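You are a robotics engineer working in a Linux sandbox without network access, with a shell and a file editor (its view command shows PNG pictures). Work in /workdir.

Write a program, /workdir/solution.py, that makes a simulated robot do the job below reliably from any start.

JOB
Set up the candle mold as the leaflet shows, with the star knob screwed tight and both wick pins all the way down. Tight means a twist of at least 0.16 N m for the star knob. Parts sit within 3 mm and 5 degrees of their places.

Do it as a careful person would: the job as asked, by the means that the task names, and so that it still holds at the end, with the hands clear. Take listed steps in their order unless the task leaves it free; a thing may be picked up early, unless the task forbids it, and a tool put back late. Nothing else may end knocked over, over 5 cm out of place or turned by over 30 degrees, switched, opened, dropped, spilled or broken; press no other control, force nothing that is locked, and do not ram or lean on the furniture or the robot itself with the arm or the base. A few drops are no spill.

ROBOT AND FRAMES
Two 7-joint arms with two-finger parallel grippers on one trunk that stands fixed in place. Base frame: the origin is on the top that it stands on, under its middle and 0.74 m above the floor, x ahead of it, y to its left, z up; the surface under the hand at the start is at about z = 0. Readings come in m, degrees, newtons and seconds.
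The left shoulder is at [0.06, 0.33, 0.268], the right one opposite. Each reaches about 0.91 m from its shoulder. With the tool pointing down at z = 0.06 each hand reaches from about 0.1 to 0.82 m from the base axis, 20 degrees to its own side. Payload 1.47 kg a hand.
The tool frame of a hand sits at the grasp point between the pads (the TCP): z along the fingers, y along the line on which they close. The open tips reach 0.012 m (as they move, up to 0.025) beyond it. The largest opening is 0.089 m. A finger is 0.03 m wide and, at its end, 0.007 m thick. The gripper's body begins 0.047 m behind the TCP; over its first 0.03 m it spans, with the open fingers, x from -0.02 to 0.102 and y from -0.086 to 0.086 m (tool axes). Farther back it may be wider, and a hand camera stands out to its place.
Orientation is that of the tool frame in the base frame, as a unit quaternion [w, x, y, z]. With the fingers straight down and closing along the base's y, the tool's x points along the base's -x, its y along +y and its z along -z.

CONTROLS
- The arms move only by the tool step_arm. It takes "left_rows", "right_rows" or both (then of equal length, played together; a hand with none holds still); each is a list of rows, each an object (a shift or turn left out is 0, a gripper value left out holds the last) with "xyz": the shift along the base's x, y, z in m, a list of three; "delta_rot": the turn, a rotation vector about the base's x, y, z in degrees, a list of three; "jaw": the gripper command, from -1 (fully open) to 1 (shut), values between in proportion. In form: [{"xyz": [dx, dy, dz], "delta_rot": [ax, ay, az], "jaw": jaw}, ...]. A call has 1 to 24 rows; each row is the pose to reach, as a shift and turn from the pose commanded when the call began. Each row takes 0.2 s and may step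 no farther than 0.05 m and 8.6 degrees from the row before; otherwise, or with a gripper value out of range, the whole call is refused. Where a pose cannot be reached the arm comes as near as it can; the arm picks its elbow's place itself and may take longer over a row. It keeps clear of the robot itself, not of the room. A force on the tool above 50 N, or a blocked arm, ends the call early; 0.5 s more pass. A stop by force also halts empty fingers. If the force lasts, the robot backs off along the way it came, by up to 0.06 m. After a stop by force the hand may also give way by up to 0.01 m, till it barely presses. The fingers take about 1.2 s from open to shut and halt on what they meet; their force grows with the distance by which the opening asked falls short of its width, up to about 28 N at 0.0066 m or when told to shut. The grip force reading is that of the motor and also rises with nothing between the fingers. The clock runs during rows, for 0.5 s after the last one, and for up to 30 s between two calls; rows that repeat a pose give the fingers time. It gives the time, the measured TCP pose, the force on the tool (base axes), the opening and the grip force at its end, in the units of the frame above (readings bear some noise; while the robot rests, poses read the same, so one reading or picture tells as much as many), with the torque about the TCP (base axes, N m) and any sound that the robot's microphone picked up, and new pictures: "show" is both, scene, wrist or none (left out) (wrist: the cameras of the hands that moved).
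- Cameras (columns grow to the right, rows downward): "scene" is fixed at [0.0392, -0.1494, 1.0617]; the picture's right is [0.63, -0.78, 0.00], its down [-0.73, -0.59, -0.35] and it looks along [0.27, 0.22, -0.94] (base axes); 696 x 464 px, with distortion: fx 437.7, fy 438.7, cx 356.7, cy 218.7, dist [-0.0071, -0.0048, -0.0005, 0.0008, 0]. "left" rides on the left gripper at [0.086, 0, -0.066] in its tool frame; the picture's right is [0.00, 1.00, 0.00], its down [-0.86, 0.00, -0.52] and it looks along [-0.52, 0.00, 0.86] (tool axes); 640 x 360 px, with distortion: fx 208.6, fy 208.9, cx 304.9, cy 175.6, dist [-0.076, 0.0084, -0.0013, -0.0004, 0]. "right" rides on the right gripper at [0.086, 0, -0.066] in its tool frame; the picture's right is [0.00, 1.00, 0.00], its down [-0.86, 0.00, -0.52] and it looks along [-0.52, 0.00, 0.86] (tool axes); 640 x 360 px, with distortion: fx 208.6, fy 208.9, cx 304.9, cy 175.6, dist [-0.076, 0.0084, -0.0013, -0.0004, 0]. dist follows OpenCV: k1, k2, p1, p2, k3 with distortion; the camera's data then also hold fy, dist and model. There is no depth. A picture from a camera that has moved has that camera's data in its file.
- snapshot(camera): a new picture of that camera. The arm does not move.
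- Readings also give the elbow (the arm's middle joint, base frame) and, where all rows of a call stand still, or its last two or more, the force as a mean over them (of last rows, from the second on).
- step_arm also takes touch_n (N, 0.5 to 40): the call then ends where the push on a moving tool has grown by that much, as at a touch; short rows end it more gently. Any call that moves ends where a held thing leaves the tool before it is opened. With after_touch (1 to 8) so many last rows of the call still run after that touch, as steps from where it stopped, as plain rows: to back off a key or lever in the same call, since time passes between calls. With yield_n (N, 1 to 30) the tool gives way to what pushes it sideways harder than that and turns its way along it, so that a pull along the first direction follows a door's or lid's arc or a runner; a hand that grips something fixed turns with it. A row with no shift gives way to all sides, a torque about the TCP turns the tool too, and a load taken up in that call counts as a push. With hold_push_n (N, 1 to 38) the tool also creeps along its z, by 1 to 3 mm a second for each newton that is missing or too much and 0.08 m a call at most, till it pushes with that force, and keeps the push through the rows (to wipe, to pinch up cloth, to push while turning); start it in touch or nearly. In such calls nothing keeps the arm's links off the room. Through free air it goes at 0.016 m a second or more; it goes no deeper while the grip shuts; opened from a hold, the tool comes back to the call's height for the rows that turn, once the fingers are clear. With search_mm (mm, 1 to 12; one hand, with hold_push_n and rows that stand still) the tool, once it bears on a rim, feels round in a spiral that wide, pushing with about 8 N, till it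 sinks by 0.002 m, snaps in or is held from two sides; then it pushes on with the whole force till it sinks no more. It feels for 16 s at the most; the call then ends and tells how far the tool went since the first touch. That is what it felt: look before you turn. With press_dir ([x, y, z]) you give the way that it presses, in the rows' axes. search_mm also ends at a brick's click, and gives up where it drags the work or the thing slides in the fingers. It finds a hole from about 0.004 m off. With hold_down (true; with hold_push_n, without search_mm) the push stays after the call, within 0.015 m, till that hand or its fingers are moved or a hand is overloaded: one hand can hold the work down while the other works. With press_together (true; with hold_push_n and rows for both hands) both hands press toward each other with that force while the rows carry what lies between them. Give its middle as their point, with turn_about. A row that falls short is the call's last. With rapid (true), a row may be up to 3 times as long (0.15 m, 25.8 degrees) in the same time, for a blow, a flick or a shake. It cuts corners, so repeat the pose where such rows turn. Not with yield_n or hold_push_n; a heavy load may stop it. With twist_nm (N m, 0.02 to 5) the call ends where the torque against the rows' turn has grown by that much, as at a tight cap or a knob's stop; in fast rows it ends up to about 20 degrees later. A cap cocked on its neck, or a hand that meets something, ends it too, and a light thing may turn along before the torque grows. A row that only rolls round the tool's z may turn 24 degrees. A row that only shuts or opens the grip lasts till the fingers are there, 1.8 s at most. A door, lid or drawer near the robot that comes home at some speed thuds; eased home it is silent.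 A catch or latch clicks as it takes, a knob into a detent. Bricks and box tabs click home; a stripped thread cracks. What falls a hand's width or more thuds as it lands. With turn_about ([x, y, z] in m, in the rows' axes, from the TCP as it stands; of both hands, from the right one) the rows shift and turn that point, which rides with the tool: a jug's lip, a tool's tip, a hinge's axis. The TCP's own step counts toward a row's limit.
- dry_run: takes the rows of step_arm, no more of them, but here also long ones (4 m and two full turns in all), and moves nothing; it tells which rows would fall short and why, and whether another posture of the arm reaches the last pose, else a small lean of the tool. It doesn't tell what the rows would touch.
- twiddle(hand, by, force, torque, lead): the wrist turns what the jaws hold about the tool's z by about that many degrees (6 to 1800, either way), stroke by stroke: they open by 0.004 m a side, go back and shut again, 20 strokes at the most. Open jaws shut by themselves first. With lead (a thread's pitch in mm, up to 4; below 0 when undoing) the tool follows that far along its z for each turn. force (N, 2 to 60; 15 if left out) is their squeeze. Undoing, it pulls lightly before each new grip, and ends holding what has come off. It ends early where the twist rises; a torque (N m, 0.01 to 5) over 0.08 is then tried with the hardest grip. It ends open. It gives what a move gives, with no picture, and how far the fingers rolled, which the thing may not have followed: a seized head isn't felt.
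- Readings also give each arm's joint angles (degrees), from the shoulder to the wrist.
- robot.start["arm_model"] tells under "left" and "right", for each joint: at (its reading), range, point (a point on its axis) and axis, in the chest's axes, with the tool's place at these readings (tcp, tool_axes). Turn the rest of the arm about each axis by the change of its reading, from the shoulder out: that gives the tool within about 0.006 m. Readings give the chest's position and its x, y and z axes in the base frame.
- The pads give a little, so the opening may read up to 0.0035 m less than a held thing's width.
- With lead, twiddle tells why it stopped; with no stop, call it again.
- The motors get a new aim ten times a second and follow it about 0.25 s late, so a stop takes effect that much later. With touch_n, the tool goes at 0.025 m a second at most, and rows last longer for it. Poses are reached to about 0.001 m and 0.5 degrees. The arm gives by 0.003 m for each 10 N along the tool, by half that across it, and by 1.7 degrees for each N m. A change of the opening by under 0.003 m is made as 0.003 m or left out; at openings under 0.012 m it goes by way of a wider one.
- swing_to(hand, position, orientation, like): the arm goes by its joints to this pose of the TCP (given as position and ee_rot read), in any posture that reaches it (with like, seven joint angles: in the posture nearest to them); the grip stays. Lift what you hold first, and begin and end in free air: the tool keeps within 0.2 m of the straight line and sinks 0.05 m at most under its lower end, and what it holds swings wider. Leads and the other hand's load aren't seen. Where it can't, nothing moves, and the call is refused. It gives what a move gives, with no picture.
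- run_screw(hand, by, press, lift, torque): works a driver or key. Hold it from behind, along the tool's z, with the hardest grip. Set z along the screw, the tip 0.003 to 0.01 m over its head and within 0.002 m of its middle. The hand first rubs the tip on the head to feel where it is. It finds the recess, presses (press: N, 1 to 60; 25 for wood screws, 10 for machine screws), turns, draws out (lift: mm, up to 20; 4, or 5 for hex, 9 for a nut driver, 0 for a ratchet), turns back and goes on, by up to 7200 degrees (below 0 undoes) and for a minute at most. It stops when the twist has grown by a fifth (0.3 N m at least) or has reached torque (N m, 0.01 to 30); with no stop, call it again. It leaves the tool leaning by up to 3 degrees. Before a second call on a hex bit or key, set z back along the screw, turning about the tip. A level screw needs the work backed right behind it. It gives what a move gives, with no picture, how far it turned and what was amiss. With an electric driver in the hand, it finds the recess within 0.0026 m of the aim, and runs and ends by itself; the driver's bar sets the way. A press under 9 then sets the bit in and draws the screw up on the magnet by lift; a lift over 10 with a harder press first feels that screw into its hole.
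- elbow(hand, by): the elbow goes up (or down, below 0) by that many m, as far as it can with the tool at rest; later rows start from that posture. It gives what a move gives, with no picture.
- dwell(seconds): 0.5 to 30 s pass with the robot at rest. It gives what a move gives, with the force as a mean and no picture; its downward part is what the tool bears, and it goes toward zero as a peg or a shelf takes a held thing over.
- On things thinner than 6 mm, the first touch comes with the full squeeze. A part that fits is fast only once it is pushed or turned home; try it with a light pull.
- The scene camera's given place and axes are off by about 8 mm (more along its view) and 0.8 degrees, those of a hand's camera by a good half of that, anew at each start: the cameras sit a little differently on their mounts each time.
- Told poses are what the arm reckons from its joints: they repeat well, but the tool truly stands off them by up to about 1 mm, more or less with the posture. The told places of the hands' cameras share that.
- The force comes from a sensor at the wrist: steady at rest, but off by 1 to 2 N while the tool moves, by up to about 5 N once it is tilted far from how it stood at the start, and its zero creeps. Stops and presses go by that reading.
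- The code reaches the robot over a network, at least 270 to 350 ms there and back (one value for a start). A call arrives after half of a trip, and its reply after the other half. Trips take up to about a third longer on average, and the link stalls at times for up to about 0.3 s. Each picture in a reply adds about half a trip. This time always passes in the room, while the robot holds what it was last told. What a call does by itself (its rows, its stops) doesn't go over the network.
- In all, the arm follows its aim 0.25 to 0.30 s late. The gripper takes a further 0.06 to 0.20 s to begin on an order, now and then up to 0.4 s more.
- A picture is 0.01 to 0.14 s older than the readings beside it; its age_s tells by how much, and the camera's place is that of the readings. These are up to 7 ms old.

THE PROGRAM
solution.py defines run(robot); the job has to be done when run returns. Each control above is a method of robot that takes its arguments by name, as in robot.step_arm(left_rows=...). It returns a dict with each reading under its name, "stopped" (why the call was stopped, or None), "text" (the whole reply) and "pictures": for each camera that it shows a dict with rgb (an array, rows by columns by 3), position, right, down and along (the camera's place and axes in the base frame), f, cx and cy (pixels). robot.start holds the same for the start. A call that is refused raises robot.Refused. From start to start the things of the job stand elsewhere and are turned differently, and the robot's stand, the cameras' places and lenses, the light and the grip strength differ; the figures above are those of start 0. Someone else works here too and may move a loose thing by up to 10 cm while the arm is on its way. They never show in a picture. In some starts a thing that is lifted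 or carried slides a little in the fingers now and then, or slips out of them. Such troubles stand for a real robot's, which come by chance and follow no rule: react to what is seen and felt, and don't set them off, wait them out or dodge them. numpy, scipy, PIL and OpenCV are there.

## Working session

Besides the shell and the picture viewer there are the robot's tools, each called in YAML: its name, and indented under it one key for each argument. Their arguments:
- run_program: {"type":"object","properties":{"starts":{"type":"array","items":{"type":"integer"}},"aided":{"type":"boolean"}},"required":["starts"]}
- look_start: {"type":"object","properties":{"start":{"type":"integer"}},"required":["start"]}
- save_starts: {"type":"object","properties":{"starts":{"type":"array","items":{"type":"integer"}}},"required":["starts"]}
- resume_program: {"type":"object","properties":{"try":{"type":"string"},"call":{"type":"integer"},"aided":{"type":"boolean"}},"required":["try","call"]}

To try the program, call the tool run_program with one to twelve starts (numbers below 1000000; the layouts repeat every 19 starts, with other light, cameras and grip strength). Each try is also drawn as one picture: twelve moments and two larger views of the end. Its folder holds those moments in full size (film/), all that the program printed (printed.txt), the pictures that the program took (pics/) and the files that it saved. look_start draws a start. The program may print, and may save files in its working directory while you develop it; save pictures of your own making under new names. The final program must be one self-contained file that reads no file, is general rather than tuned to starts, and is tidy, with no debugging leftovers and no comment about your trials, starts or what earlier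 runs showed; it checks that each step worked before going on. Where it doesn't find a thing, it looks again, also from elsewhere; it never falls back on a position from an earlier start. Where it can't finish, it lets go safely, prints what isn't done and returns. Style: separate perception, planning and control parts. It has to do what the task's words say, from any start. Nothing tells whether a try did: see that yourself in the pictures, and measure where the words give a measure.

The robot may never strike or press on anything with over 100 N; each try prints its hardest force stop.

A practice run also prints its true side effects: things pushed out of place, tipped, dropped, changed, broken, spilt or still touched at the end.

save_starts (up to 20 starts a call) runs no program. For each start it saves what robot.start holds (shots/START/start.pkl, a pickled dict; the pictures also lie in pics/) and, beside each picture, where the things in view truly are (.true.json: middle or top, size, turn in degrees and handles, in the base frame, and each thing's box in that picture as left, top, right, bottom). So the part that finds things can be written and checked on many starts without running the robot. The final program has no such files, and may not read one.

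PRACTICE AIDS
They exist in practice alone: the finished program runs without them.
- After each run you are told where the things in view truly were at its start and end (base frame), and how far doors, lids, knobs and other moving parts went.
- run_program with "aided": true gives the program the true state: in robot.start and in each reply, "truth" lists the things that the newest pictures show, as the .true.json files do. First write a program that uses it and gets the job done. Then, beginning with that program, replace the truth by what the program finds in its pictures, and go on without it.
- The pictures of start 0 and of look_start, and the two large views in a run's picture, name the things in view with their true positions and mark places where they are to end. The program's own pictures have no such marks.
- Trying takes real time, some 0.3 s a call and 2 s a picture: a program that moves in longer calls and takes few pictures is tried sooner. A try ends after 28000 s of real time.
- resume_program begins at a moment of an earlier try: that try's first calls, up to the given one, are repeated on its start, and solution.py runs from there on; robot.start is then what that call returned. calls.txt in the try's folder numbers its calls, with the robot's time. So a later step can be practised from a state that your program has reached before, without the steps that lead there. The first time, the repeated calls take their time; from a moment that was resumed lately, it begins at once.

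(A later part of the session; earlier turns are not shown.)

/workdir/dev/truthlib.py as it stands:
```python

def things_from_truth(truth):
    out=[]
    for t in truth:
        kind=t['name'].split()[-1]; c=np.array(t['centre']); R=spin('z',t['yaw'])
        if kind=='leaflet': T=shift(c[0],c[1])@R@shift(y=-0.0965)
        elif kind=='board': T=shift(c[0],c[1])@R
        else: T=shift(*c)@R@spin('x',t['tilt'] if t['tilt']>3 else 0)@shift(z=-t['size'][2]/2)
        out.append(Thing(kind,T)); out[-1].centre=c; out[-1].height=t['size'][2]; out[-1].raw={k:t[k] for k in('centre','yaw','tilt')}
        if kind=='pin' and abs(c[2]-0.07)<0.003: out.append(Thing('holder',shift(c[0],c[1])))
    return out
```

```bash
cd /workdir/runs; for d in 037_start129 037_start132; do echo == $d; grep -n -B7 -A1 '^!! check_hold\|left the tool' $d/log.txt | grep -v '>> look_at\|view\|>> check' | cut -c1-215; done
```

```text
== 037_start129
183-<< look_at ('tube', None, 0.38)
184-   c99 t239 step_ r 3x xyz=[-0.0, -0.0, -101.3]  -> [337.3, -218.3, 74.3] F[0.2, -0.1, 0.1] Tz-0.01 op67.3/0 
187-<< look_at ('tube', None, 0.35)
188-   c101 t243 step_ r 6x xyz=[0.0, -21.0, -34.6] delta_rot=[0.03, -0.24, 0.28] {'touch_n': 5} -> [336.9, -239.0, 39.4] F[0.0, 0.0, 0.0] Tz0.0 op67.3/0 
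189-   c102 t245 step_ r 1x jaw=1.0  -> [337.0, -238.9, 39.5] F[-0.1, -0.1, 0.6] Tz-0.01 op48.3/28 
190:   c103 t246 step_ r 5x xyz=[0.0, 0.0, 146.1] delta_rot=[-0.03, 0.24, -0.28]  -> [336.8, -239.4, 177.0] F[0.0, -0.2, -0.1] Tz-0.02 op32.7/2 stopped in row 5 (right hand): the held thing left the tool; the comman
191-   c104 t248 step_ r 1x xyz=[0.5, 0.2, 8.2] delta_rot=[-0.24, 0.08, -0.29]  -> [337.0, -238.9, 185.5] F[0.2, -0.1, 0.0] Tz-0.01 op0.0/22 
194:!! check_hold Moved the tube slipped out
195-!! take Moved the tube slipped out
--
207-<< look_at ('tube', None, 0.35)
208-   c112 t280 step_ l 3x xyz=[-0.0, -0.0, -100.4]  -> [334.2, -216.8, 74.7] F[0.4, -0.4, -0.3] Tz-0.01 op68.4/0 
211-<< look_at ('tube', None, 0.32)
212-   c114 t285 step_ l 7x xyz=[0.5, -19.4, -35.8] delta_rot=[-0.84, -0.14, -0.07] {'touch_n': 5} -> [333.7, -236.5, 38.7] F[0.6, -0.2, -0.5] Tz-0.03 op68.4/0 
213-   c115 t287 step_ l 1x jaw=1.0  -> [334.0, -236.3, 39.1] F[0.4, -0.2, -0.3] Tz0.0 op48.3/28 
214:   c116 t289 step_ l 5x xyz=[0.0, 0.0, 145.5] delta_rot=[0.84, 0.14, 0.07]  -> [333.4, -236.8, 185.4] F[0.2, -0.7, -0.1] Tz0.0 op32.3/1 stopped in row 5 (left hand): the held thing left the tool; the commanded p
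215-   c117 t290 step_ l 1x xyz=[0.2, 0.3, -1.1] delta_rot=[-0.25, 0.07, 0.1]  -> [333.9, -236.9, 184.2] F[0.5, -0.4, -0.3] Tz-0.01 op0.0/20 
218:!! check_hold Moved the tube slipped out
219-!! take Moved the tube slipped out
== 037_start132
94-   c59 t184 step_ r 6x xyz=[0.3, 21.5, -34.2] delta_rot=[-0.47, 0.22, 0.06] {'touch_n': 5} -> [206.1, 273.8, 39.7] F[0.0, 0.6, -0.4] Tz0.02 op60.9/0 
95-   c60 t186 step_ r 1x jaw=1.0  -> [205.6, 273.2, 39.1] F[0.1, 0.6, -0.1] Tz0.03 op45.6/26 
96-   c61 t189 step_ r 5x xyz=[-21.1, -87.5, 136.7] delta_rot=[0.47, -0.22, -0.06]  -> [184.8, 185.4, 176.1] F[0.3, 0.6, -0.7] Tz0.05 op44.1/27 
99-<< check_hold (None, [0.63, 0.71, 0.73, 0.74])
100->> deliver 
101:   c63 t192 swing r   -> [138.0, -8.9, 316.8] F[-0.1, 0.6, -0.2] Tz0.01 op10.1/1 stopped (right hand): the held thing left the tool; the commanded pose is now the measured one SOUND thud, thud
102:!! deliver Trouble the right arm was stopped on its way: stopped (right hand): the held thing left the tool; the commanded pose is now the measured one
103-   c64 t194 step_ r 1x jaw=-0.37  -> [138.1, -9.0, 316.6] F[0.0, 0.6, -0.2] Tz0.02 op61.1/0 
--
245-<< look_at ('tube', None, 0.68)
246-   c139 t422 step_ l 2x xyz=[-0.0, -0.0, -48.7]  -> [285.0, -208.8, 126.0] F[0.1, 0.0, 0.0] Tz0.01 op68.0/0 
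249-<< look_at ('tube', None, 0.66)
250-   c141 t427 step_ l 7x xyz=[0.5, -0.2, -41.1] delta_rot=[0.16, 0.08, -0.22] {'touch_n': 5} -> [284.7, -210.1, 85.1] F[0.3, 0.2, -0.1] Tz0.01 op68.0/0 
251-   c142 t429 step_ l 1x jaw=1.0  -> [284.8, -210.2, 85.2] F[0.5, 0.4, 0.0] Tz0.01 op49.1/27 
252:   c143 t431 step_ l 4x xyz=[0.0, 0.0, 136.4] delta_rot=[-0.16, -0.08, 0.22]  -> [285.1, -209.9, 221.0] F[0.6, 0.3, -0.4] Tz0.01 op17.2/1 stopped in row 4 (left hand): the held thing left the tool; the commanded
253-   c144 t432 step_ l 1x xyz=[0.1, -0.3, 0.5] delta_rot=[0.06, -0.01, -0.2]  -> [285.1, -210.0, 221.1] F[0.2, 0.0, 0.0] Tz0.02 op0.0/18 
256:!! check_hold Moved the tube slipped out
257-!! take Moved the tube slipped out
--
361-<< look_at ('yoke', None, 0.94)
362-   c192 t518 step_ r 3x xyz=[15.4, 36.9, -97.4]  -> [334.0, 324.7, 78.3] F[-0.1, 0.1, -0.2] Tz0.01 op38.0/0 
365-<< look_at ('yoke', None, 0.76)
366-   c194 t523 step_ r 6x xyz=[0.1, 0.2, -39.6] delta_rot=[0.02, 0.01, 0.14] {'touch_n': 5} -> [333.0, 324.6, 38.5] F[0.0, -0.2, -0.1] Tz0.01 op38.0/0 
367-   c195 t525 step_ r 1x jaw=1.0  -> [333.4, 324.6, 38.0] F[-0.4, -0.5, 1.1] Tz0.0 op19.9/28 
368:   c196 t527 step_ r 5x xyz=[-15.4, -36.9, 137.4] delta_rot=[-0.02, -0.01, -0.14]  -> [317.7, 287.3, 174.0] F[-0.1, 0.0, -0.6] Tz0.01 op0.0/18 stopped in row 5 (right hand): the held thing left the tool; the com
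369-   c197 t528 step_ r 1x xyz=[0.1, 0.4, 1.4] delta_rot=[-0.09, 0.07, 0.03]  -> [317.9, 287.6, 175.7] F[-0.1, -0.2, -0.1] Tz0.02 op0.0/22 
372:!! check_hold Moved the yoke slipped out
373-!! take Moved the yoke slipped out
--
391-<< look_at ('yoke', None, 0.7)
392-   c205 t553 step_ r 3x xyz=[0.0, 0.0, -94.1]  -> [323.6, 251.0, 80.7] F[0.1, 0.0, 0.1] Tz0.02 op38.0/0 
395-<< look_at ('yoke', None, 0.67)
396-   c207 t557 step_ r 6x xyz=[0.9, 0.3, -39.4] delta_rot=[-0.04, -0.02, -0.11] {'touch_n': 5} -> [323.8, 250.9, 41.2] F[0.1, -0.1, -0.1] Tz0.02 op38.0/0 
397-   c208 t558 step_ r 1x jaw=1.0  -> [323.8, 250.8, 41.4] F[0.1, 0.0, 0.0] Tz-0.01 op19.9/28 
398:   c209 t560 step_ r 5x xyz=[20.7, 45.5, 136.1] delta_rot=[0.04, 0.02, 0.11]  -> [338.2, 281.4, 140.3] F[0.3, 0.2, -0.1] Tz0.01 op0.0/23 stopped in row 4 (right hand): the held thing left the tool; the commanded
399-   c210 t562 step_ r 2x xyz=[6.6, 15.0, 37.3] delta_rot=[-0.15, -0.03, -0.02]  -> [344.8, 296.4, 177.2] F[0.3, -0.1, -0.3] Tz0.0 op0.0/23 
402:!! check_hold Moved the yoke slipped out
403-!! take Moved the yoke slipped out
```

```bash
cd /workdir; cat dev/build.sh; ls dev/src; wc -l dev/src/*; ls runs | tail -5
```

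```text
#!/bin/bash
# build.sh: development build; build.sh final: the program alone
cd /workdir
if [ "$1" = final ]; then cat dev/src/[0-5]*.py > solution.py; else cat dev/src/[0-5]*.py dev/truthlib.py dev/dbg.py "$@" > solution.py; fi
python3 -m py_compile solution.py && wc -l solution.py
00_head.py
10_parts.py
15_hand.py
20_perception.py
25_scene.py
30_planning.py
35_grasps.py
38_planner.py
40_control.py
50_job.py
   173 dev/src/00_head.py
   171 dev/src/10_parts.py
    18 dev/src/15_hand.py
   280 dev/src/20_perception.py
   409 dev/src/25_scene.py
   294 dev/src/30_planning.py
   164 dev/src/35_grasps.py
   178 dev/src/38_planner.py
   190 dev/src/40_control.py
   340 dev/src/50_job.py
  2217 total
037_start130
037_start131
037_start132
037_start133
037_start134
```

```bash
cd /workdir; cat dev/src/00_head.py dev/src/10_parts.py dev/src/15_hand.py dev/src/35_grasps.py
```

```text
"""Sets up the two-cavity candle mold: seals, tubes, yoke, star knob, wick pins.

The file has five parts: geometry and the parts' shapes, perception, planning, control, and the job.
Poses are 4 x 4 matrices in the base frame; lengths are in m and angles in degrees.
"""
import heapq
import itertools
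from collections import Counter
from dataclasses import dataclass, field, replace
from functools import cache, partial

import cv2
import numpy as np
from scipy.linalg import block_diag
from scipy.ndimage import median_filter, minimum_filter
from scipy.spatial.distance import cdist
from scipy.spatial.transform import Rotation

SIDES = ("left", "right")
OTHER = {"left": "right", "right": "left"}
OUTWARD = {"left": 1, "right": -1}
UP = np.array([0.0, 0.0, 1.0])


class Trouble(Exception):
    """A step did not work as planned; the job looks again and tries anew."""


class Barred(Trouble):
    """The arm has no way to a posture, or the robot refused it."""


class Stuck(Trouble):
    """No plan was found for the scene as it is known."""


class Moved(Trouble):
    """A thing is not where the plan had it."""


# ======================================================================================================
# Geometry
# ======================================================================================================

def frame(rotation=None, origin=(0.0, 0.0, 0.0)):
    pose = np.eye(4)
    if rotation is not None:
        pose[:3, :3] = rotation
    pose[:3, 3] = origin
    return pose


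def shift(x=0.0, y=0.0, z=0.0):
    return frame(None, (x, y, z))


def spin(axis, degrees):
    """Turn about axis "x", "y" or "z"; an array of angles gives an array of poses."""
    angle = np.radians(np.asarray(degrees, float))
    i, j = {"x": (1, 2), "y": (2, 0), "z": (0, 1)}[axis]
    pose = np.zeros(angle.shape + (4, 4)) + np.eye(4)
    pose[..., i, i] = pose[..., j, j] = np.cos(angle)
    pose[..., j, i] = np.sin(angle)
    pose[..., i, j] = -pose[..., j, i]
    return pose


def invert(pose):
    return frame(pose[:3, :3].T, -pose[:3, :3].T @ pose[:3, 3])


def carry(pose, points):
    """Points given in a frame (or in each of many frames), in that frame's parent."""
    return np.asarray(points) @ np.swapaxes(pose[..., :3, :3], -1, -2) + (
        pose[:3, 3] if pose.ndim == 2 else pose[..., None, :3, 3])


def unit(vectors):
    return vectors / (np.linalg.norm(vectors, axis=-1, keepdims=True) + 1e-12)


def moved(pose, by):
    return frame(pose[:3, :3], pose[:3, 3] + by)


def nudged(pose, by, pivot):
    """The pose shifted by by[:3] and turned about the pivot by the rotation vector by[3:] (radians)."""
    return frame(Rotation.from_rotvec(by[3:]).as_matrix(), pivot + by[:3]) @ moved(pose, -pivot)


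def difference(start, end):
    """The shift and the rotation vector, both in the parent's axes, that lead from start to end."""
    turn = Rotation.from_matrix(end[:3, :3] @ start[:3, :3].T).as_rotvec(degrees=True)
    return end[:3, 3] - start[:3, 3], turn


def between(start, end, step, turn_step):
    """Poses on the straight way from start to end, without start."""
    way, turn = difference(start, end)
    count = int(np.ceil(max(np.linalg.norm(way) / step, np.linalg.norm(turn) / turn_step, 1e-6)))
    return [frame(Rotation.from_rotvec(turn * t, degrees=True).as_matrix() @ start[:3, :3], start[:3, 3] + way * t)
            for t in np.arange(1, count + 1) / count]


def angle_between(a, b):
    return float(np.degrees(np.arctan2(np.linalg.norm(np.cross(a, b)), np.dot(a, b))))


def bearing(vector):
    return float(np.degrees(np.arctan2(vector[1], vector[0])))


def heading(pose):
    return bearing(pose[:3, 0])


def ramp(values, low, high):
    return np.clip((values - low) / (high - low), 0, 1)


def ring(radius, count, z=0.0):
    angle = np.arange(count) * 2 * np.pi / count
    return np.stack([radius * np.cos(angle), radius * np.sin(angle), np.full(count, z)], 1)


def lattice(xs, ys, zs):
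    return np.array(list(itertools.product(xs, ys, zs)), float)


@dataclass
class Solid:
    """A box, or a drum about its own z, for collision checks."""
    pose: np.ndarray
    half: np.ndarray
    round: bool = False

    def at(self, pose):
        return Solid(pose @ self.pose, self.half, self.round)

    def distance(self, points):
        local = (points - self.pose[:3, 3]) @ self.pose[:3, :3]
        if self.round:
            out = np.stack([np.hypot(local[..., 0], local[..., 1]), np.abs(local[..., 2])], -1) - self.half[1:]
        else:
            out = np.abs(local) - self.half
        return np.linalg.norm(np.maximum(out, 0), axis=-1) + np.minimum(out.max(-1), 0)

    def blocks(self, eye, points):
        """Which points are hidden from the eye by this solid."""
        start = self.pose[:3, :3].T @ (eye - self.pose[:3, 3])[:, None]
        ray = self.pose[:3, :3].T @ (points - eye).T + 1e-12
        through, half = -start / ray, np.abs(self.half[:, None] / ray)
        enter, leave = (through - half).max(0), (through + half).min(0)
        if self.round:
            square = ray[0] ** 2 + ray[1] ** 2
            through = -(start[0] * ray[0] + start[1] * ray[1]) / square
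            half = np.sqrt(np.maximum(through ** 2 - (start[0] ** 2 + start[1] ** 2 - self.half[0] ** 2) / square, 0))
            enter, leave = np.maximum(enter, through - half), np.minimum(leave, through + half)
        return np.maximum(enter, 0) < np.minimum(leave, 1 - 0.001 / np.linalg.norm(ray, axis=0))

    def surface(self):
        """Points spread over the solid's outline."""
        xs, ys, zs = (np.linspace(-h, h, int(2 * h / 0.015) + 2) for h in self.half)
        local = np.vstack([ring(self.half[0], 8, z) for z in zs]) if self.round else lattice(xs, ys, zs)
        return carry(self.pose, local)


def box(length, width, bottom, top, x=0.0, y=0.0):
    return Solid(shift(x, y, (bottom + top) / 2), np.array([length, width, top - bottom]) / 2)


def drum(radius, bottom, top):
    return Solid(shift(z=(bottom + top) / 2), np.array([radius, radius, (top - bottom) / 2]), True)


# ======================================================================================================
# The kit. Each part has its origin under its middle and its z upward as it sits in the finished mold.
# ======================================================================================================

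PLATE = (0.170, 0.076, 0.012)
CAVITY_X, RECESS_RADIUS, RECESS_FLOOR = 0.045, 0.026, 0.010
POST_RADIUS, POST_TOP = 0.004, 0.124
FLANGE_RADIUS, FLANGE_TOP, PLUG_RADIUS, SEAL_TOP = 0.025, 0.010, 0.0215, 0.018
TUBE_RADIUS, BORE_RADIUS, TUBE_LENGTH = 0.0244, 0.0219, 0.0848
YOKE, BOSS_HEIGHT = (0.146, 0.020, 0.018), 0.006
HUB_RADIUS, HUB_TOP, STAR_RADIUS, STAR_FLATS, KNOB_TOP = 0.008, 0.011, 0.018, 0.032, 0.023
SHAFT_RADIUS, HEAD_RADIUS, HEAD_BOTTOM, PIN_TOP = 0.002, 0.007, 0.096, 0.118
THREAD_PITCH_MM, SNUG_TWIST, TIGHT_TWIST = 1.25, 0.12, 0.28
BOARD = (0.170, 0.190, 0.009)
HOLDER_RADIUS, HOLDER_TOP, PIN_IN_HOLDER = 0.016, 0.049, 0.011
LEAFLET_WIDTH, LEAFLET_LENGTH, LEAFLET_LEAN, LEAFLET_DEPTH = 0.420, 0.297, 27.0, 0.193

TUBE_SEAT = RECESS_FLOOR + FLANGE_TOP
YOKE_TOP = TUBE_SEAT + TUBE_LENGTH + YOKE[2] - BOSS_HEIGHT
SEAT_HEIGHT = {"seal": RECESS_FLOOR, "tube": TUBE_SEAT, "yoke": YOKE_TOP - YOKE[2], "knob": YOKE_TOP,
               "pin": YOKE_TOP - HEAD_BOTTOM}
ENTRY_DEPTH = {"seal": PLATE[2] - RECESS_FLOOR, "tube": SEAL_TOP - FLANGE_TOP, "knob": POST_TOP - YOKE_TOP,
               "yoke": POST_TOP - YOKE_TOP + YOKE[2] - BOSS_HEIGHT, "pin": HEAD_BOTTOM}

SOLIDS = {
    "base": [box(PLATE[0], PLATE[1], 0, PLATE[2]), drum(POST_RADIUS, 0, POST_TOP)],
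    "seal": [drum(FLANGE_RADIUS, 0, FLANGE_TOP), drum(PLUG_RADIUS, FLANGE_TOP, SEAL_TOP)],
    "tube": [drum(TUBE_RADIUS, 0, TUBE_LENGTH)],
    "yoke": [box(YOKE[0], YOKE[1], 0, YOKE[2])],
    "knob": [drum(HUB_RADIUS, 0, HUB_TOP), drum(STAR_RADIUS, HUB_TOP, KNOB_TOP)],
    "pin": [drum(SHAFT_RADIUS, 0, HEAD_BOTTOM), drum(HEAD_RADIUS, HEAD_BOTTOM, PIN_TOP)],
    "board": [box(BOARD[0], BOARD[1], 0, BOARD[2])],
    "holder": [drum(HOLDER_RADIUS, 0, HOLDER_TOP)],
    "leaflet": [box(LEAFLET_WIDTH, 0.02, 0, LEAFLET_LENGTH + 0.006, y=0.008).at(spin("x", -LEAFLET_LEAN)),
                box(LEAFLET_WIDTH, LEAFLET_DEPTH, 0, 0.01, y=0.097), box(LEAFLET_WIDTH, 0.10, 0, 0.16, y=0.135),
                box(0.26, 0.025, 0, 0.26).at(shift(y=0.172) @ spin("x", 8))],
}


def lathe(*profile, x=0.0, y=0.0):
    """Points on a round body with these (radius, height) corners."""
    return np.vstack([ring(radius, 36, z) for radius, z in profile]) + (x, y, 0)


def slab(length, width, corner, *heights, x=0.0):
    """Points round a rectangle with rounded corners, at each height."""
    arcs = carry(spin("z", 7.5), ring(corner, 24))
    outline = arcs + np.sign(arcs) * (length / 2 - corner, width / 2 - corner, 0)
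    return np.vstack([outline + (x, 0, z) for z in heights])


def boss(x):
    """Points on one of the yoke's bosses: a chamfered disc with flat sides."""
    points = lathe((0.0198, 0), (0.0215, 0.002), (0.0215, BOSS_HEIGHT), x=x)
    half_width = np.where(points[:, 2] > 0, 0.0095, 0.008)
    points[:, 1] = np.clip(points[:, 1], -half_width, half_width)
    return points


def lobe(turn):
    """Points round one lobe of the star knob."""
    angle = np.arange(-18, 19, 4.0)
    radius = 0.0151 + 0.0026 * np.cos(np.radians(6 * angle))
    outline = np.vstack([radius[:, None] * spin("z", turn + angle)[:, :3, 0], np.zeros(3)])
    return np.vstack([outline + 0.0116 * UP, outline + 0.0224 * UP])


# Convex lumps, with their paints, whose joint outline is what a camera sees of a part.
LUMPS = {
    "base": [("metal", lathe((POST_RADIUS, PLATE[2]), (POST_RADIUS, POST_TOP - 0.002), (0.0028, POST_TOP)))],
    "seal": [("red", lathe((0.024, 0), (FLANGE_RADIUS, 0.001), (FLANGE_RADIUS, FLANGE_TOP))),
             ("red", lathe((PLUG_RADIUS, FLANGE_TOP), (PLUG_RADIUS, 0.014), (0.0198, SEAL_TOP)))],
    "tube": [("metal", lathe((TUBE_RADIUS, 0), (TUBE_RADIUS, TUBE_LENGTH)))],
    "yoke": [("yellow", slab(YOKE[0], YOKE[1], 0.005, BOSS_HEIGHT, YOKE[2]))]
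    + [("yellow", boss(x)) for x in (-CAVITY_X, CAVITY_X)],
    "knob": [("slate", lathe((HUB_RADIUS, 0), (HUB_RADIUS, HUB_TOP))),
             ("slate", lathe((0.0136, 0.0116), (0.0136, 0.0224)))] + [("slate", lobe(60 * k)) for k in range(6)],
    "pin": [("metal", lathe((0.001, 0), (SHAFT_RADIUS, 0.002), (SHAFT_RADIUS, HEAD_BOTTOM))),
            ("blue", lathe((0.006, HEAD_BOTTOM), (HEAD_RADIUS, 0.097), (HEAD_RADIUS, 0.116), (0.0053, PIN_TOP)))],
    "board": [("not mat", slab(BOARD[0], BOARD[1], 0.010, 0, BOARD[2]))],
    "holder": [("not mat", lathe((HOLDER_RADIUS, 0), (HOLDER_RADIUS, HOLDER_TOP)))],
    "leaflet": [("pale or not mat", carry(pose, slab(LEAFLET_WIDTH, length, 0.001, 0))) for pose, length in (
        (spin("x", 90 - LEAFLET_LEAN) @ shift(y=LEAFLET_LENGTH / 2), LEAFLET_LENGTH),
        (shift(y=LEAFLET_DEPTH / 2 + 0.01), LEAFLET_DEPTH - 0.02))],
}

# Rims of flat faces that are brighter than what lies beyond: (points, face up 1 or down -1, outer 1 or hole -1).
RIMS = {
    "base": [(slab(PLATE[0], PLATE[1], 0.010, PLATE[2]), 1, 1)]
    + [(lathe((RECESS_RADIUS, PLATE[2]), x=x), 1, -1) for x in (-CAVITY_X, CAVITY_X)],
    "seal": [(lathe((0.005, SEAL_TOP)), 1, -1)],
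    "tube": [(lathe((radius, z)), face, side) for radius, side in ((TUBE_RADIUS, 1), (BORE_RADIUS, -1))
             for z, face in ((0, -1), (TUBE_LENGTH, 1))],
    "yoke": [(lathe((radius, z), x=x), face, -1)
             for x, radius, bottom in ((-CAVITY_X, 0.0023, 0), (0, 0.0043, BOSS_HEIGHT), (CAVITY_X, 0.0023, 0))
             for z, face in ((bottom, -1), (YOKE[2], 1))],
}

# Lines along faces that no step or hole crosses: (points, the face's normal).
PLAIN = {"yoke": [(lattice(np.arange(-0.069, 0.0695, 0.001), (y,), (z,)), normal) for side in (-1, 1)
                  for y, z, normal in ((0.0065 * side, YOKE[2], UP), (YOKE[1] / 2 * side, 0.012, (0, side, 0)))]}


def seat_of(kind, end):
    """A part's pose on the base, at its end -1 or 1, or (0) on the post."""
    return shift(end * CAVITY_X, 0, SEAT_HEIGHT[kind])


def spread(shifts, turns):
    """The covariance of a pose from its deviations along (m) and about (degrees) three axes."""
    return np.diag(np.r_[np.broadcast_to(shifts, 3), np.radians(np.broadcast_to(turns, 3))] ** 2)


def spread_about(joint, shifts, turns, middle):
    """The same for deviations along and about a joint's axes, for a body whose middle lies elsewhere."""
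    axes = joint[:3, :3]
    lever = np.block([[axes, np.cross(axes.T, middle - joint[:3, 3]).T], [np.zeros((3, 3)), axes]])
    return lever @ spread(shifts, turns) @ lever.T


def twins_of(kind, step=12, any_turn=False):
    """Motions that leave a part looking the same; round parts, or on request all, turn in these steps."""
    periods = {} if any_turn else {"base": 180, "board": 90, "leaflet": 360, "yoke": 180, "knob": 60}
    turns = spin("z", np.arange(0, 360, periods.get(kind, step)))
    if kind == "tube":
        return np.concatenate([turns, shift(z=TUBE_LENGTH) @ spin("x", 180) @ turns])
    return turns


def nearest_twin(kind, pose, like, any_turn=False):
    """Of the poses in which a part looks the same, the one that is turned most like another."""
    twins = pose @ twins_of(kind, 0.5, any_turn)
    return twins[(twins[:, :3, :3] * like[:3, :3]).sum((1, 2)).argmax()]


@dataclass(eq=False)
class Thing:
    """A thing with its pose, the doubt about that pose, and the parts fitted to it (posed in its own frame)."""
    kind: str
    pose: np.ndarray
    doubt: np.ndarray = field(default_factory=lambda: spread(0.01, 10))
    fitted: list = field(default_factory=list)

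    def members(self):
        return [(self.kind, self.pose)] + [(part.kind, self.pose @ part.pose) for part in self.fitted]

    def solids(self):
        return [solid.at(pose) for kind, pose in self.members() for solid in SOLIDS[kind]]

    def points(self):
        return carry(self.pose, np.vstack([points for _, points in LUMPS[self.kind]]))

    def gap_to(self, pose):
        """How far the thing's points lie from where they would be in that pose, at the most."""
        own = np.vstack([points for _, points in LUMPS[self.kind]])
        return np.linalg.norm(carry(nearest_twin(self.kind, pose, self.pose), own) - self.points(), axis=1).max()

    @property
    def middle(self):
        points = self.points()
        return (points.min(0) + points.max(0)) / 2

    @property
    def size(self):
        return np.ptp(self.points(), axis=0).max()

    @property
    def tilt(self):
        return angle_between(self.pose[:3, 2], UP)


FULL_OPENING = 0.0889
MAST = [drum(0.055, 0, 0.09), box(0.19, 0.06, 0, 0.125, x=-0.03),
        drum(0.04, 0, 0.95).at(shift(0.016, 0, 0) @ spin("y", -13.7))]


def tip_reach(opening):
    """How far the fingertips stand beyond the TCP."""
    return float(np.sqrt(0.055 ** 2 - (opening / 2 - 0.009) ** 2) - 0.030)


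def hand_solids(opening):
    """The parts of a hand that stand in its camera's view, in the tool frame."""
    pad, tip = opening / 2, tip_reach(opening)
    fingers = [box(0.032, width, tip - back, tip - front, y=side * (pad + width / 2)) for side in (-1, 1)
               for width, front, back in ((0.008, -0.001, 0.02), (0.015, 0.008, 0.05), (0.04, 0.03, 0.1))]
    return fingers + [box(0.054, 0.12, -0.12, -0.044)]


@dataclass(eq=False)
class Grasp:
    """A tool pose in the part's frame, the opening that holds the part, and the opening to come with."""
    pose: np.ndarray
    width: float
    pitch: float
    cost: float

    @property
    def wide(self):
        return min(self.width + 0.018, FULL_OPENING)

    @property
    def in_line(self):
        """Whether a roll of the hand turns the part about its own axis."""
        return angle_between(self.pose[:3, 2], -UP) < 4 and np.linalg.norm(invert(self.pose)[:2, 3]) < 0.003


def pinch(width, spot, pitch, across=0.0, depth=0.0, cost=0.0):
    """A grasp that closes along the y of a frame in the part, coming down its z but for the pitch.

    The frame's origin lies "depth" behind the fingertips and "across" off their middle.
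    """
    pose = spot @ spin("x", 180) @ spin("y", pitch) @ shift(-across, 0, depth - tip_reach(width))
    return Grasp(pose, width, pitch, cost + 0.3 * (pitch < 0))


def usual_grasps(kind):
    """Grasps from about the part's upper side that leave its foot free for the seat."""
    for pitch in range(-60, 61, 10):
        sine, cost = np.sin(np.radians(abs(pitch))), (abs(pitch) / 25) ** 1.5
        corner = -np.sign(pitch) * min(0.008, 0.0004 * abs(pitch))
        dip = (0.015 - abs(corner)) * sine
        if kind == "seal" and abs(pitch) <= 40:
            yield pinch(2 * FLANGE_RADIUS, shift(z=0.003 + dip), pitch, corner, cost=cost)
        elif kind == "tube":
            for grip, more in ((0.030, 0.0), (0.018, 1.0)):
                yield pinch(2 * TUBE_RADIUS, shift(z=TUBE_LENGTH - grip), pitch, corner, cost=cost + more)
        elif kind == "yoke" and abs(pitch) <= 30:
            yield pinch(YOKE[1], shift(z=0.004 + 0.015 * sine), pitch, cost=cost)
        elif kind == "knob":
            spot = shift(z=max(HUB_TOP, 0.003 + 0.015 * sine))
            yield pinch(STAR_FLATS, spot, pitch, cost=cost)
            yield pinch(2 * STAR_RADIUS, spot @ spin("z", 30), pitch, cost=cost + 1)
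        elif kind == "pin":
            yield pinch(2 * HEAD_RADIUS, shift(z=HEAD_BOTTOM + 0.003 + dip), pitch, corner, cost=cost)


# Where else a part can be pinched: (width, frame in the part, least depth between the pads).
PINCHES = {
    "seal": [(2 * FLANGE_RADIUS, shift(z=0.006), 0.001), (2 * PLUG_RADIUS, shift(z=0.013), 0.002)],
    "tube": [(2 * TUBE_RADIUS, shift(z=TUBE_LENGTH - grip), 0.004) for grip in (0.024, 0.012)],
    "yoke": [(YOKE[1], shift(x, 0, z), 0.002) for x, z in ((0.0, 0.012), (-0.055, 0.009), (0.055, 0.009))]
    + [(YOKE[2], shift(0.05, 0, 0.009) @ spin("x", turn), 0.002) for turn in (-90, 90)],
    "knob": [(STAR_FLATS, shift(z=0.017), 0.003)]
    + [(2 * STAR_RADIUS, shift(z=height) @ spin("z", 30), 0.002) for height in (0.017, 0.0135)],
    "pin": [(2 * HEAD_RADIUS, shift(z=0.107), 0.002)]
    + [(2 * SHAFT_RADIUS, shift(z=height), 0.0015) for height in (0.075, 0.05)],
}


def other_grasps(kind, step):
    """Grasps from any side, for parts that lie awkwardly."""
    for (width, spot, depth), pitch, across in itertools.product(PINCHES[kind], range(-180, 180, step),
                                                                 (0.0, -0.009, 0.009)):
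        depth += 0.003 * abs(np.sin(np.radians(pitch))) * (kind != "pin")
        yield pinch(width, spot, pitch, across, depth, 2 + abs(pitch) / 60 + 50 * abs(across) + 100 * abs(spot[0, 3]))


@dataclass
class Visit:
    """A reach to a tool pose: the first posture, the corners of the ways in and out, and the gap under the part."""
    side: str
    joints: np.ndarray
    way_in: list
    way_out: list
    cost: float
    gap: float = 0.0


CLEAR_HEIGHT, BACK_OFF = 0.145, 0.04


def ways_up(arm, pose, first, below):
    """Ways from a tool pose, through a first shift, to where what hangs "below" the TCP is over everything."""
    near = moved(pose, first)
    home = unit((arm.shoulder - pose[:3, 3]) * (1, 1, 0))
    rise = max(CLEAR_HEIGHT + below - near[2, 3], 0.015)
    for inward in (0.0, 0.04, 0.09, 0.15, -0.05):
        yield [near, moved(near, rise * UP + inward * home)]


def hang_of(load):
    return max(0.03, -min(solid.surface()[:, 2].min() for solid in load.solids()))


def plan_visit(space, pose, opening, load, lift, joints_now, taking, roll):
    """Plans the empty way (along the fingers) and the loaded way (upward) to and from a tool pose."""
    arm = space.arm
    postures = arm.postures(pose)
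    if not len(postures):
        return None
    costs = arm.strain(postures) + np.abs(postures - joints_now).max(1) / 300
    costs[(space.link_gaps(postures) < 0) | (arm.room_to_roll(postures) < roll)] = np.inf
    below = hang_of(Thing(load.kind, frame(pose[:3, :3]) @ load.pose))

    def load_passes(path):
        """A part that is taken from right beside something only has to get steadily away from that."""
        tools = arm.tool(path[int(lift / 0.012) + 1:])
        gaps, way = space.load_gaps(tools, load), cdist(tools[:, :3, 3], tools[:1, :3, 3])
        return (gaps > taking * np.minimum(gaps[0] - 0.001 + 0.15 * way, 0)).all()

    def hand_passes(path):
        """The open hand has to keep off the part itself."""
        centres, radii = hand_balls(opening)
        return all((solid.at(pose).distance(carry(arm.tool(path), centres)) > radii).all() for solid in load.solids())

    def first_free(joints, ways, passes):
        for way in ways:
            path = arm.follow(joints, way)
            if path is not None and space.path_gaps(path, opening).min() > 0 and passes(path):
                return way, path[-1]
        return None

    for _ in range(4):
        best = int(np.argmin(costs))
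        if not np.isfinite(costs[best]):
            break
        joints, cost = postures[best], costs[best]
        costs[np.abs(postures - joints).max(1) < 25] = np.inf
        empty = first_free(joints, ways_up(arm, pose, -BACK_OFF * pose[:3, 2], 0.03), hand_passes)
        loaded = empty and first_free(joints, ways_up(arm, pose, lift * UP, below), load_passes)
        if loaded:
            (way_in, begin), (way_out, _) = (empty, loaded) if taking else (loaded, empty)
            return Visit(arm.side, begin, way_in[::-1] + [pose], way_out, float(cost))
    return None


def tool_poses(space, part_poses, grasp):
    """The (cost, tool pose) pairs of a grasp at which the hand is free and maybe in reach, cheapest first."""
    poses = part_poses @ grasp.pose
    wrist = poses[:, :3, 3] - WRIST_TO_TCP[2] * poses[:, :3, 2] - space.arm.shoulder
    poses = poses[(poses[:, 2, 2] < -0.3) & (np.linalg.norm(wrist, axis=1) < 0.72)]
    if not len(poses):
        return []
    gaps = np.minimum(space.hand_gaps(poses, grasp.wide), space.hand_gaps(poses, grasp.width))
    costs = (np.maximum(0, 1 - gaps / 0.015) ** 2).sum(1) + 2 * (1 + poses[:, 2, 2]) + 3 * np.abs(poses[:, 2, 1])
    return [(costs[i], poses[i]) for i in np.argsort(costs) if gaps[i].min() > 0]


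def best_visit(space, kind, part_poses, grasp, joints_now, taking, lift, roll=0.0):
    """The best of the first few visits that work with this grasp at any of the part's poses."""
    load, best, tries = Thing(kind, invert(grasp.pose)), None, 0
    for cost, pose in tool_poses(space, part_poses, grasp):
        if best is not None and (cost + 0.3 > best.cost or tries > 5):
            break
        visit = plan_visit(space, pose, grasp.wide, load, lift, joints_now, taking, roll)
        tries += visit is not None
        if visit is not None and (best is None or visit.cost + cost < best.cost):
            visit.cost += cost
            best = visit
    return best
```

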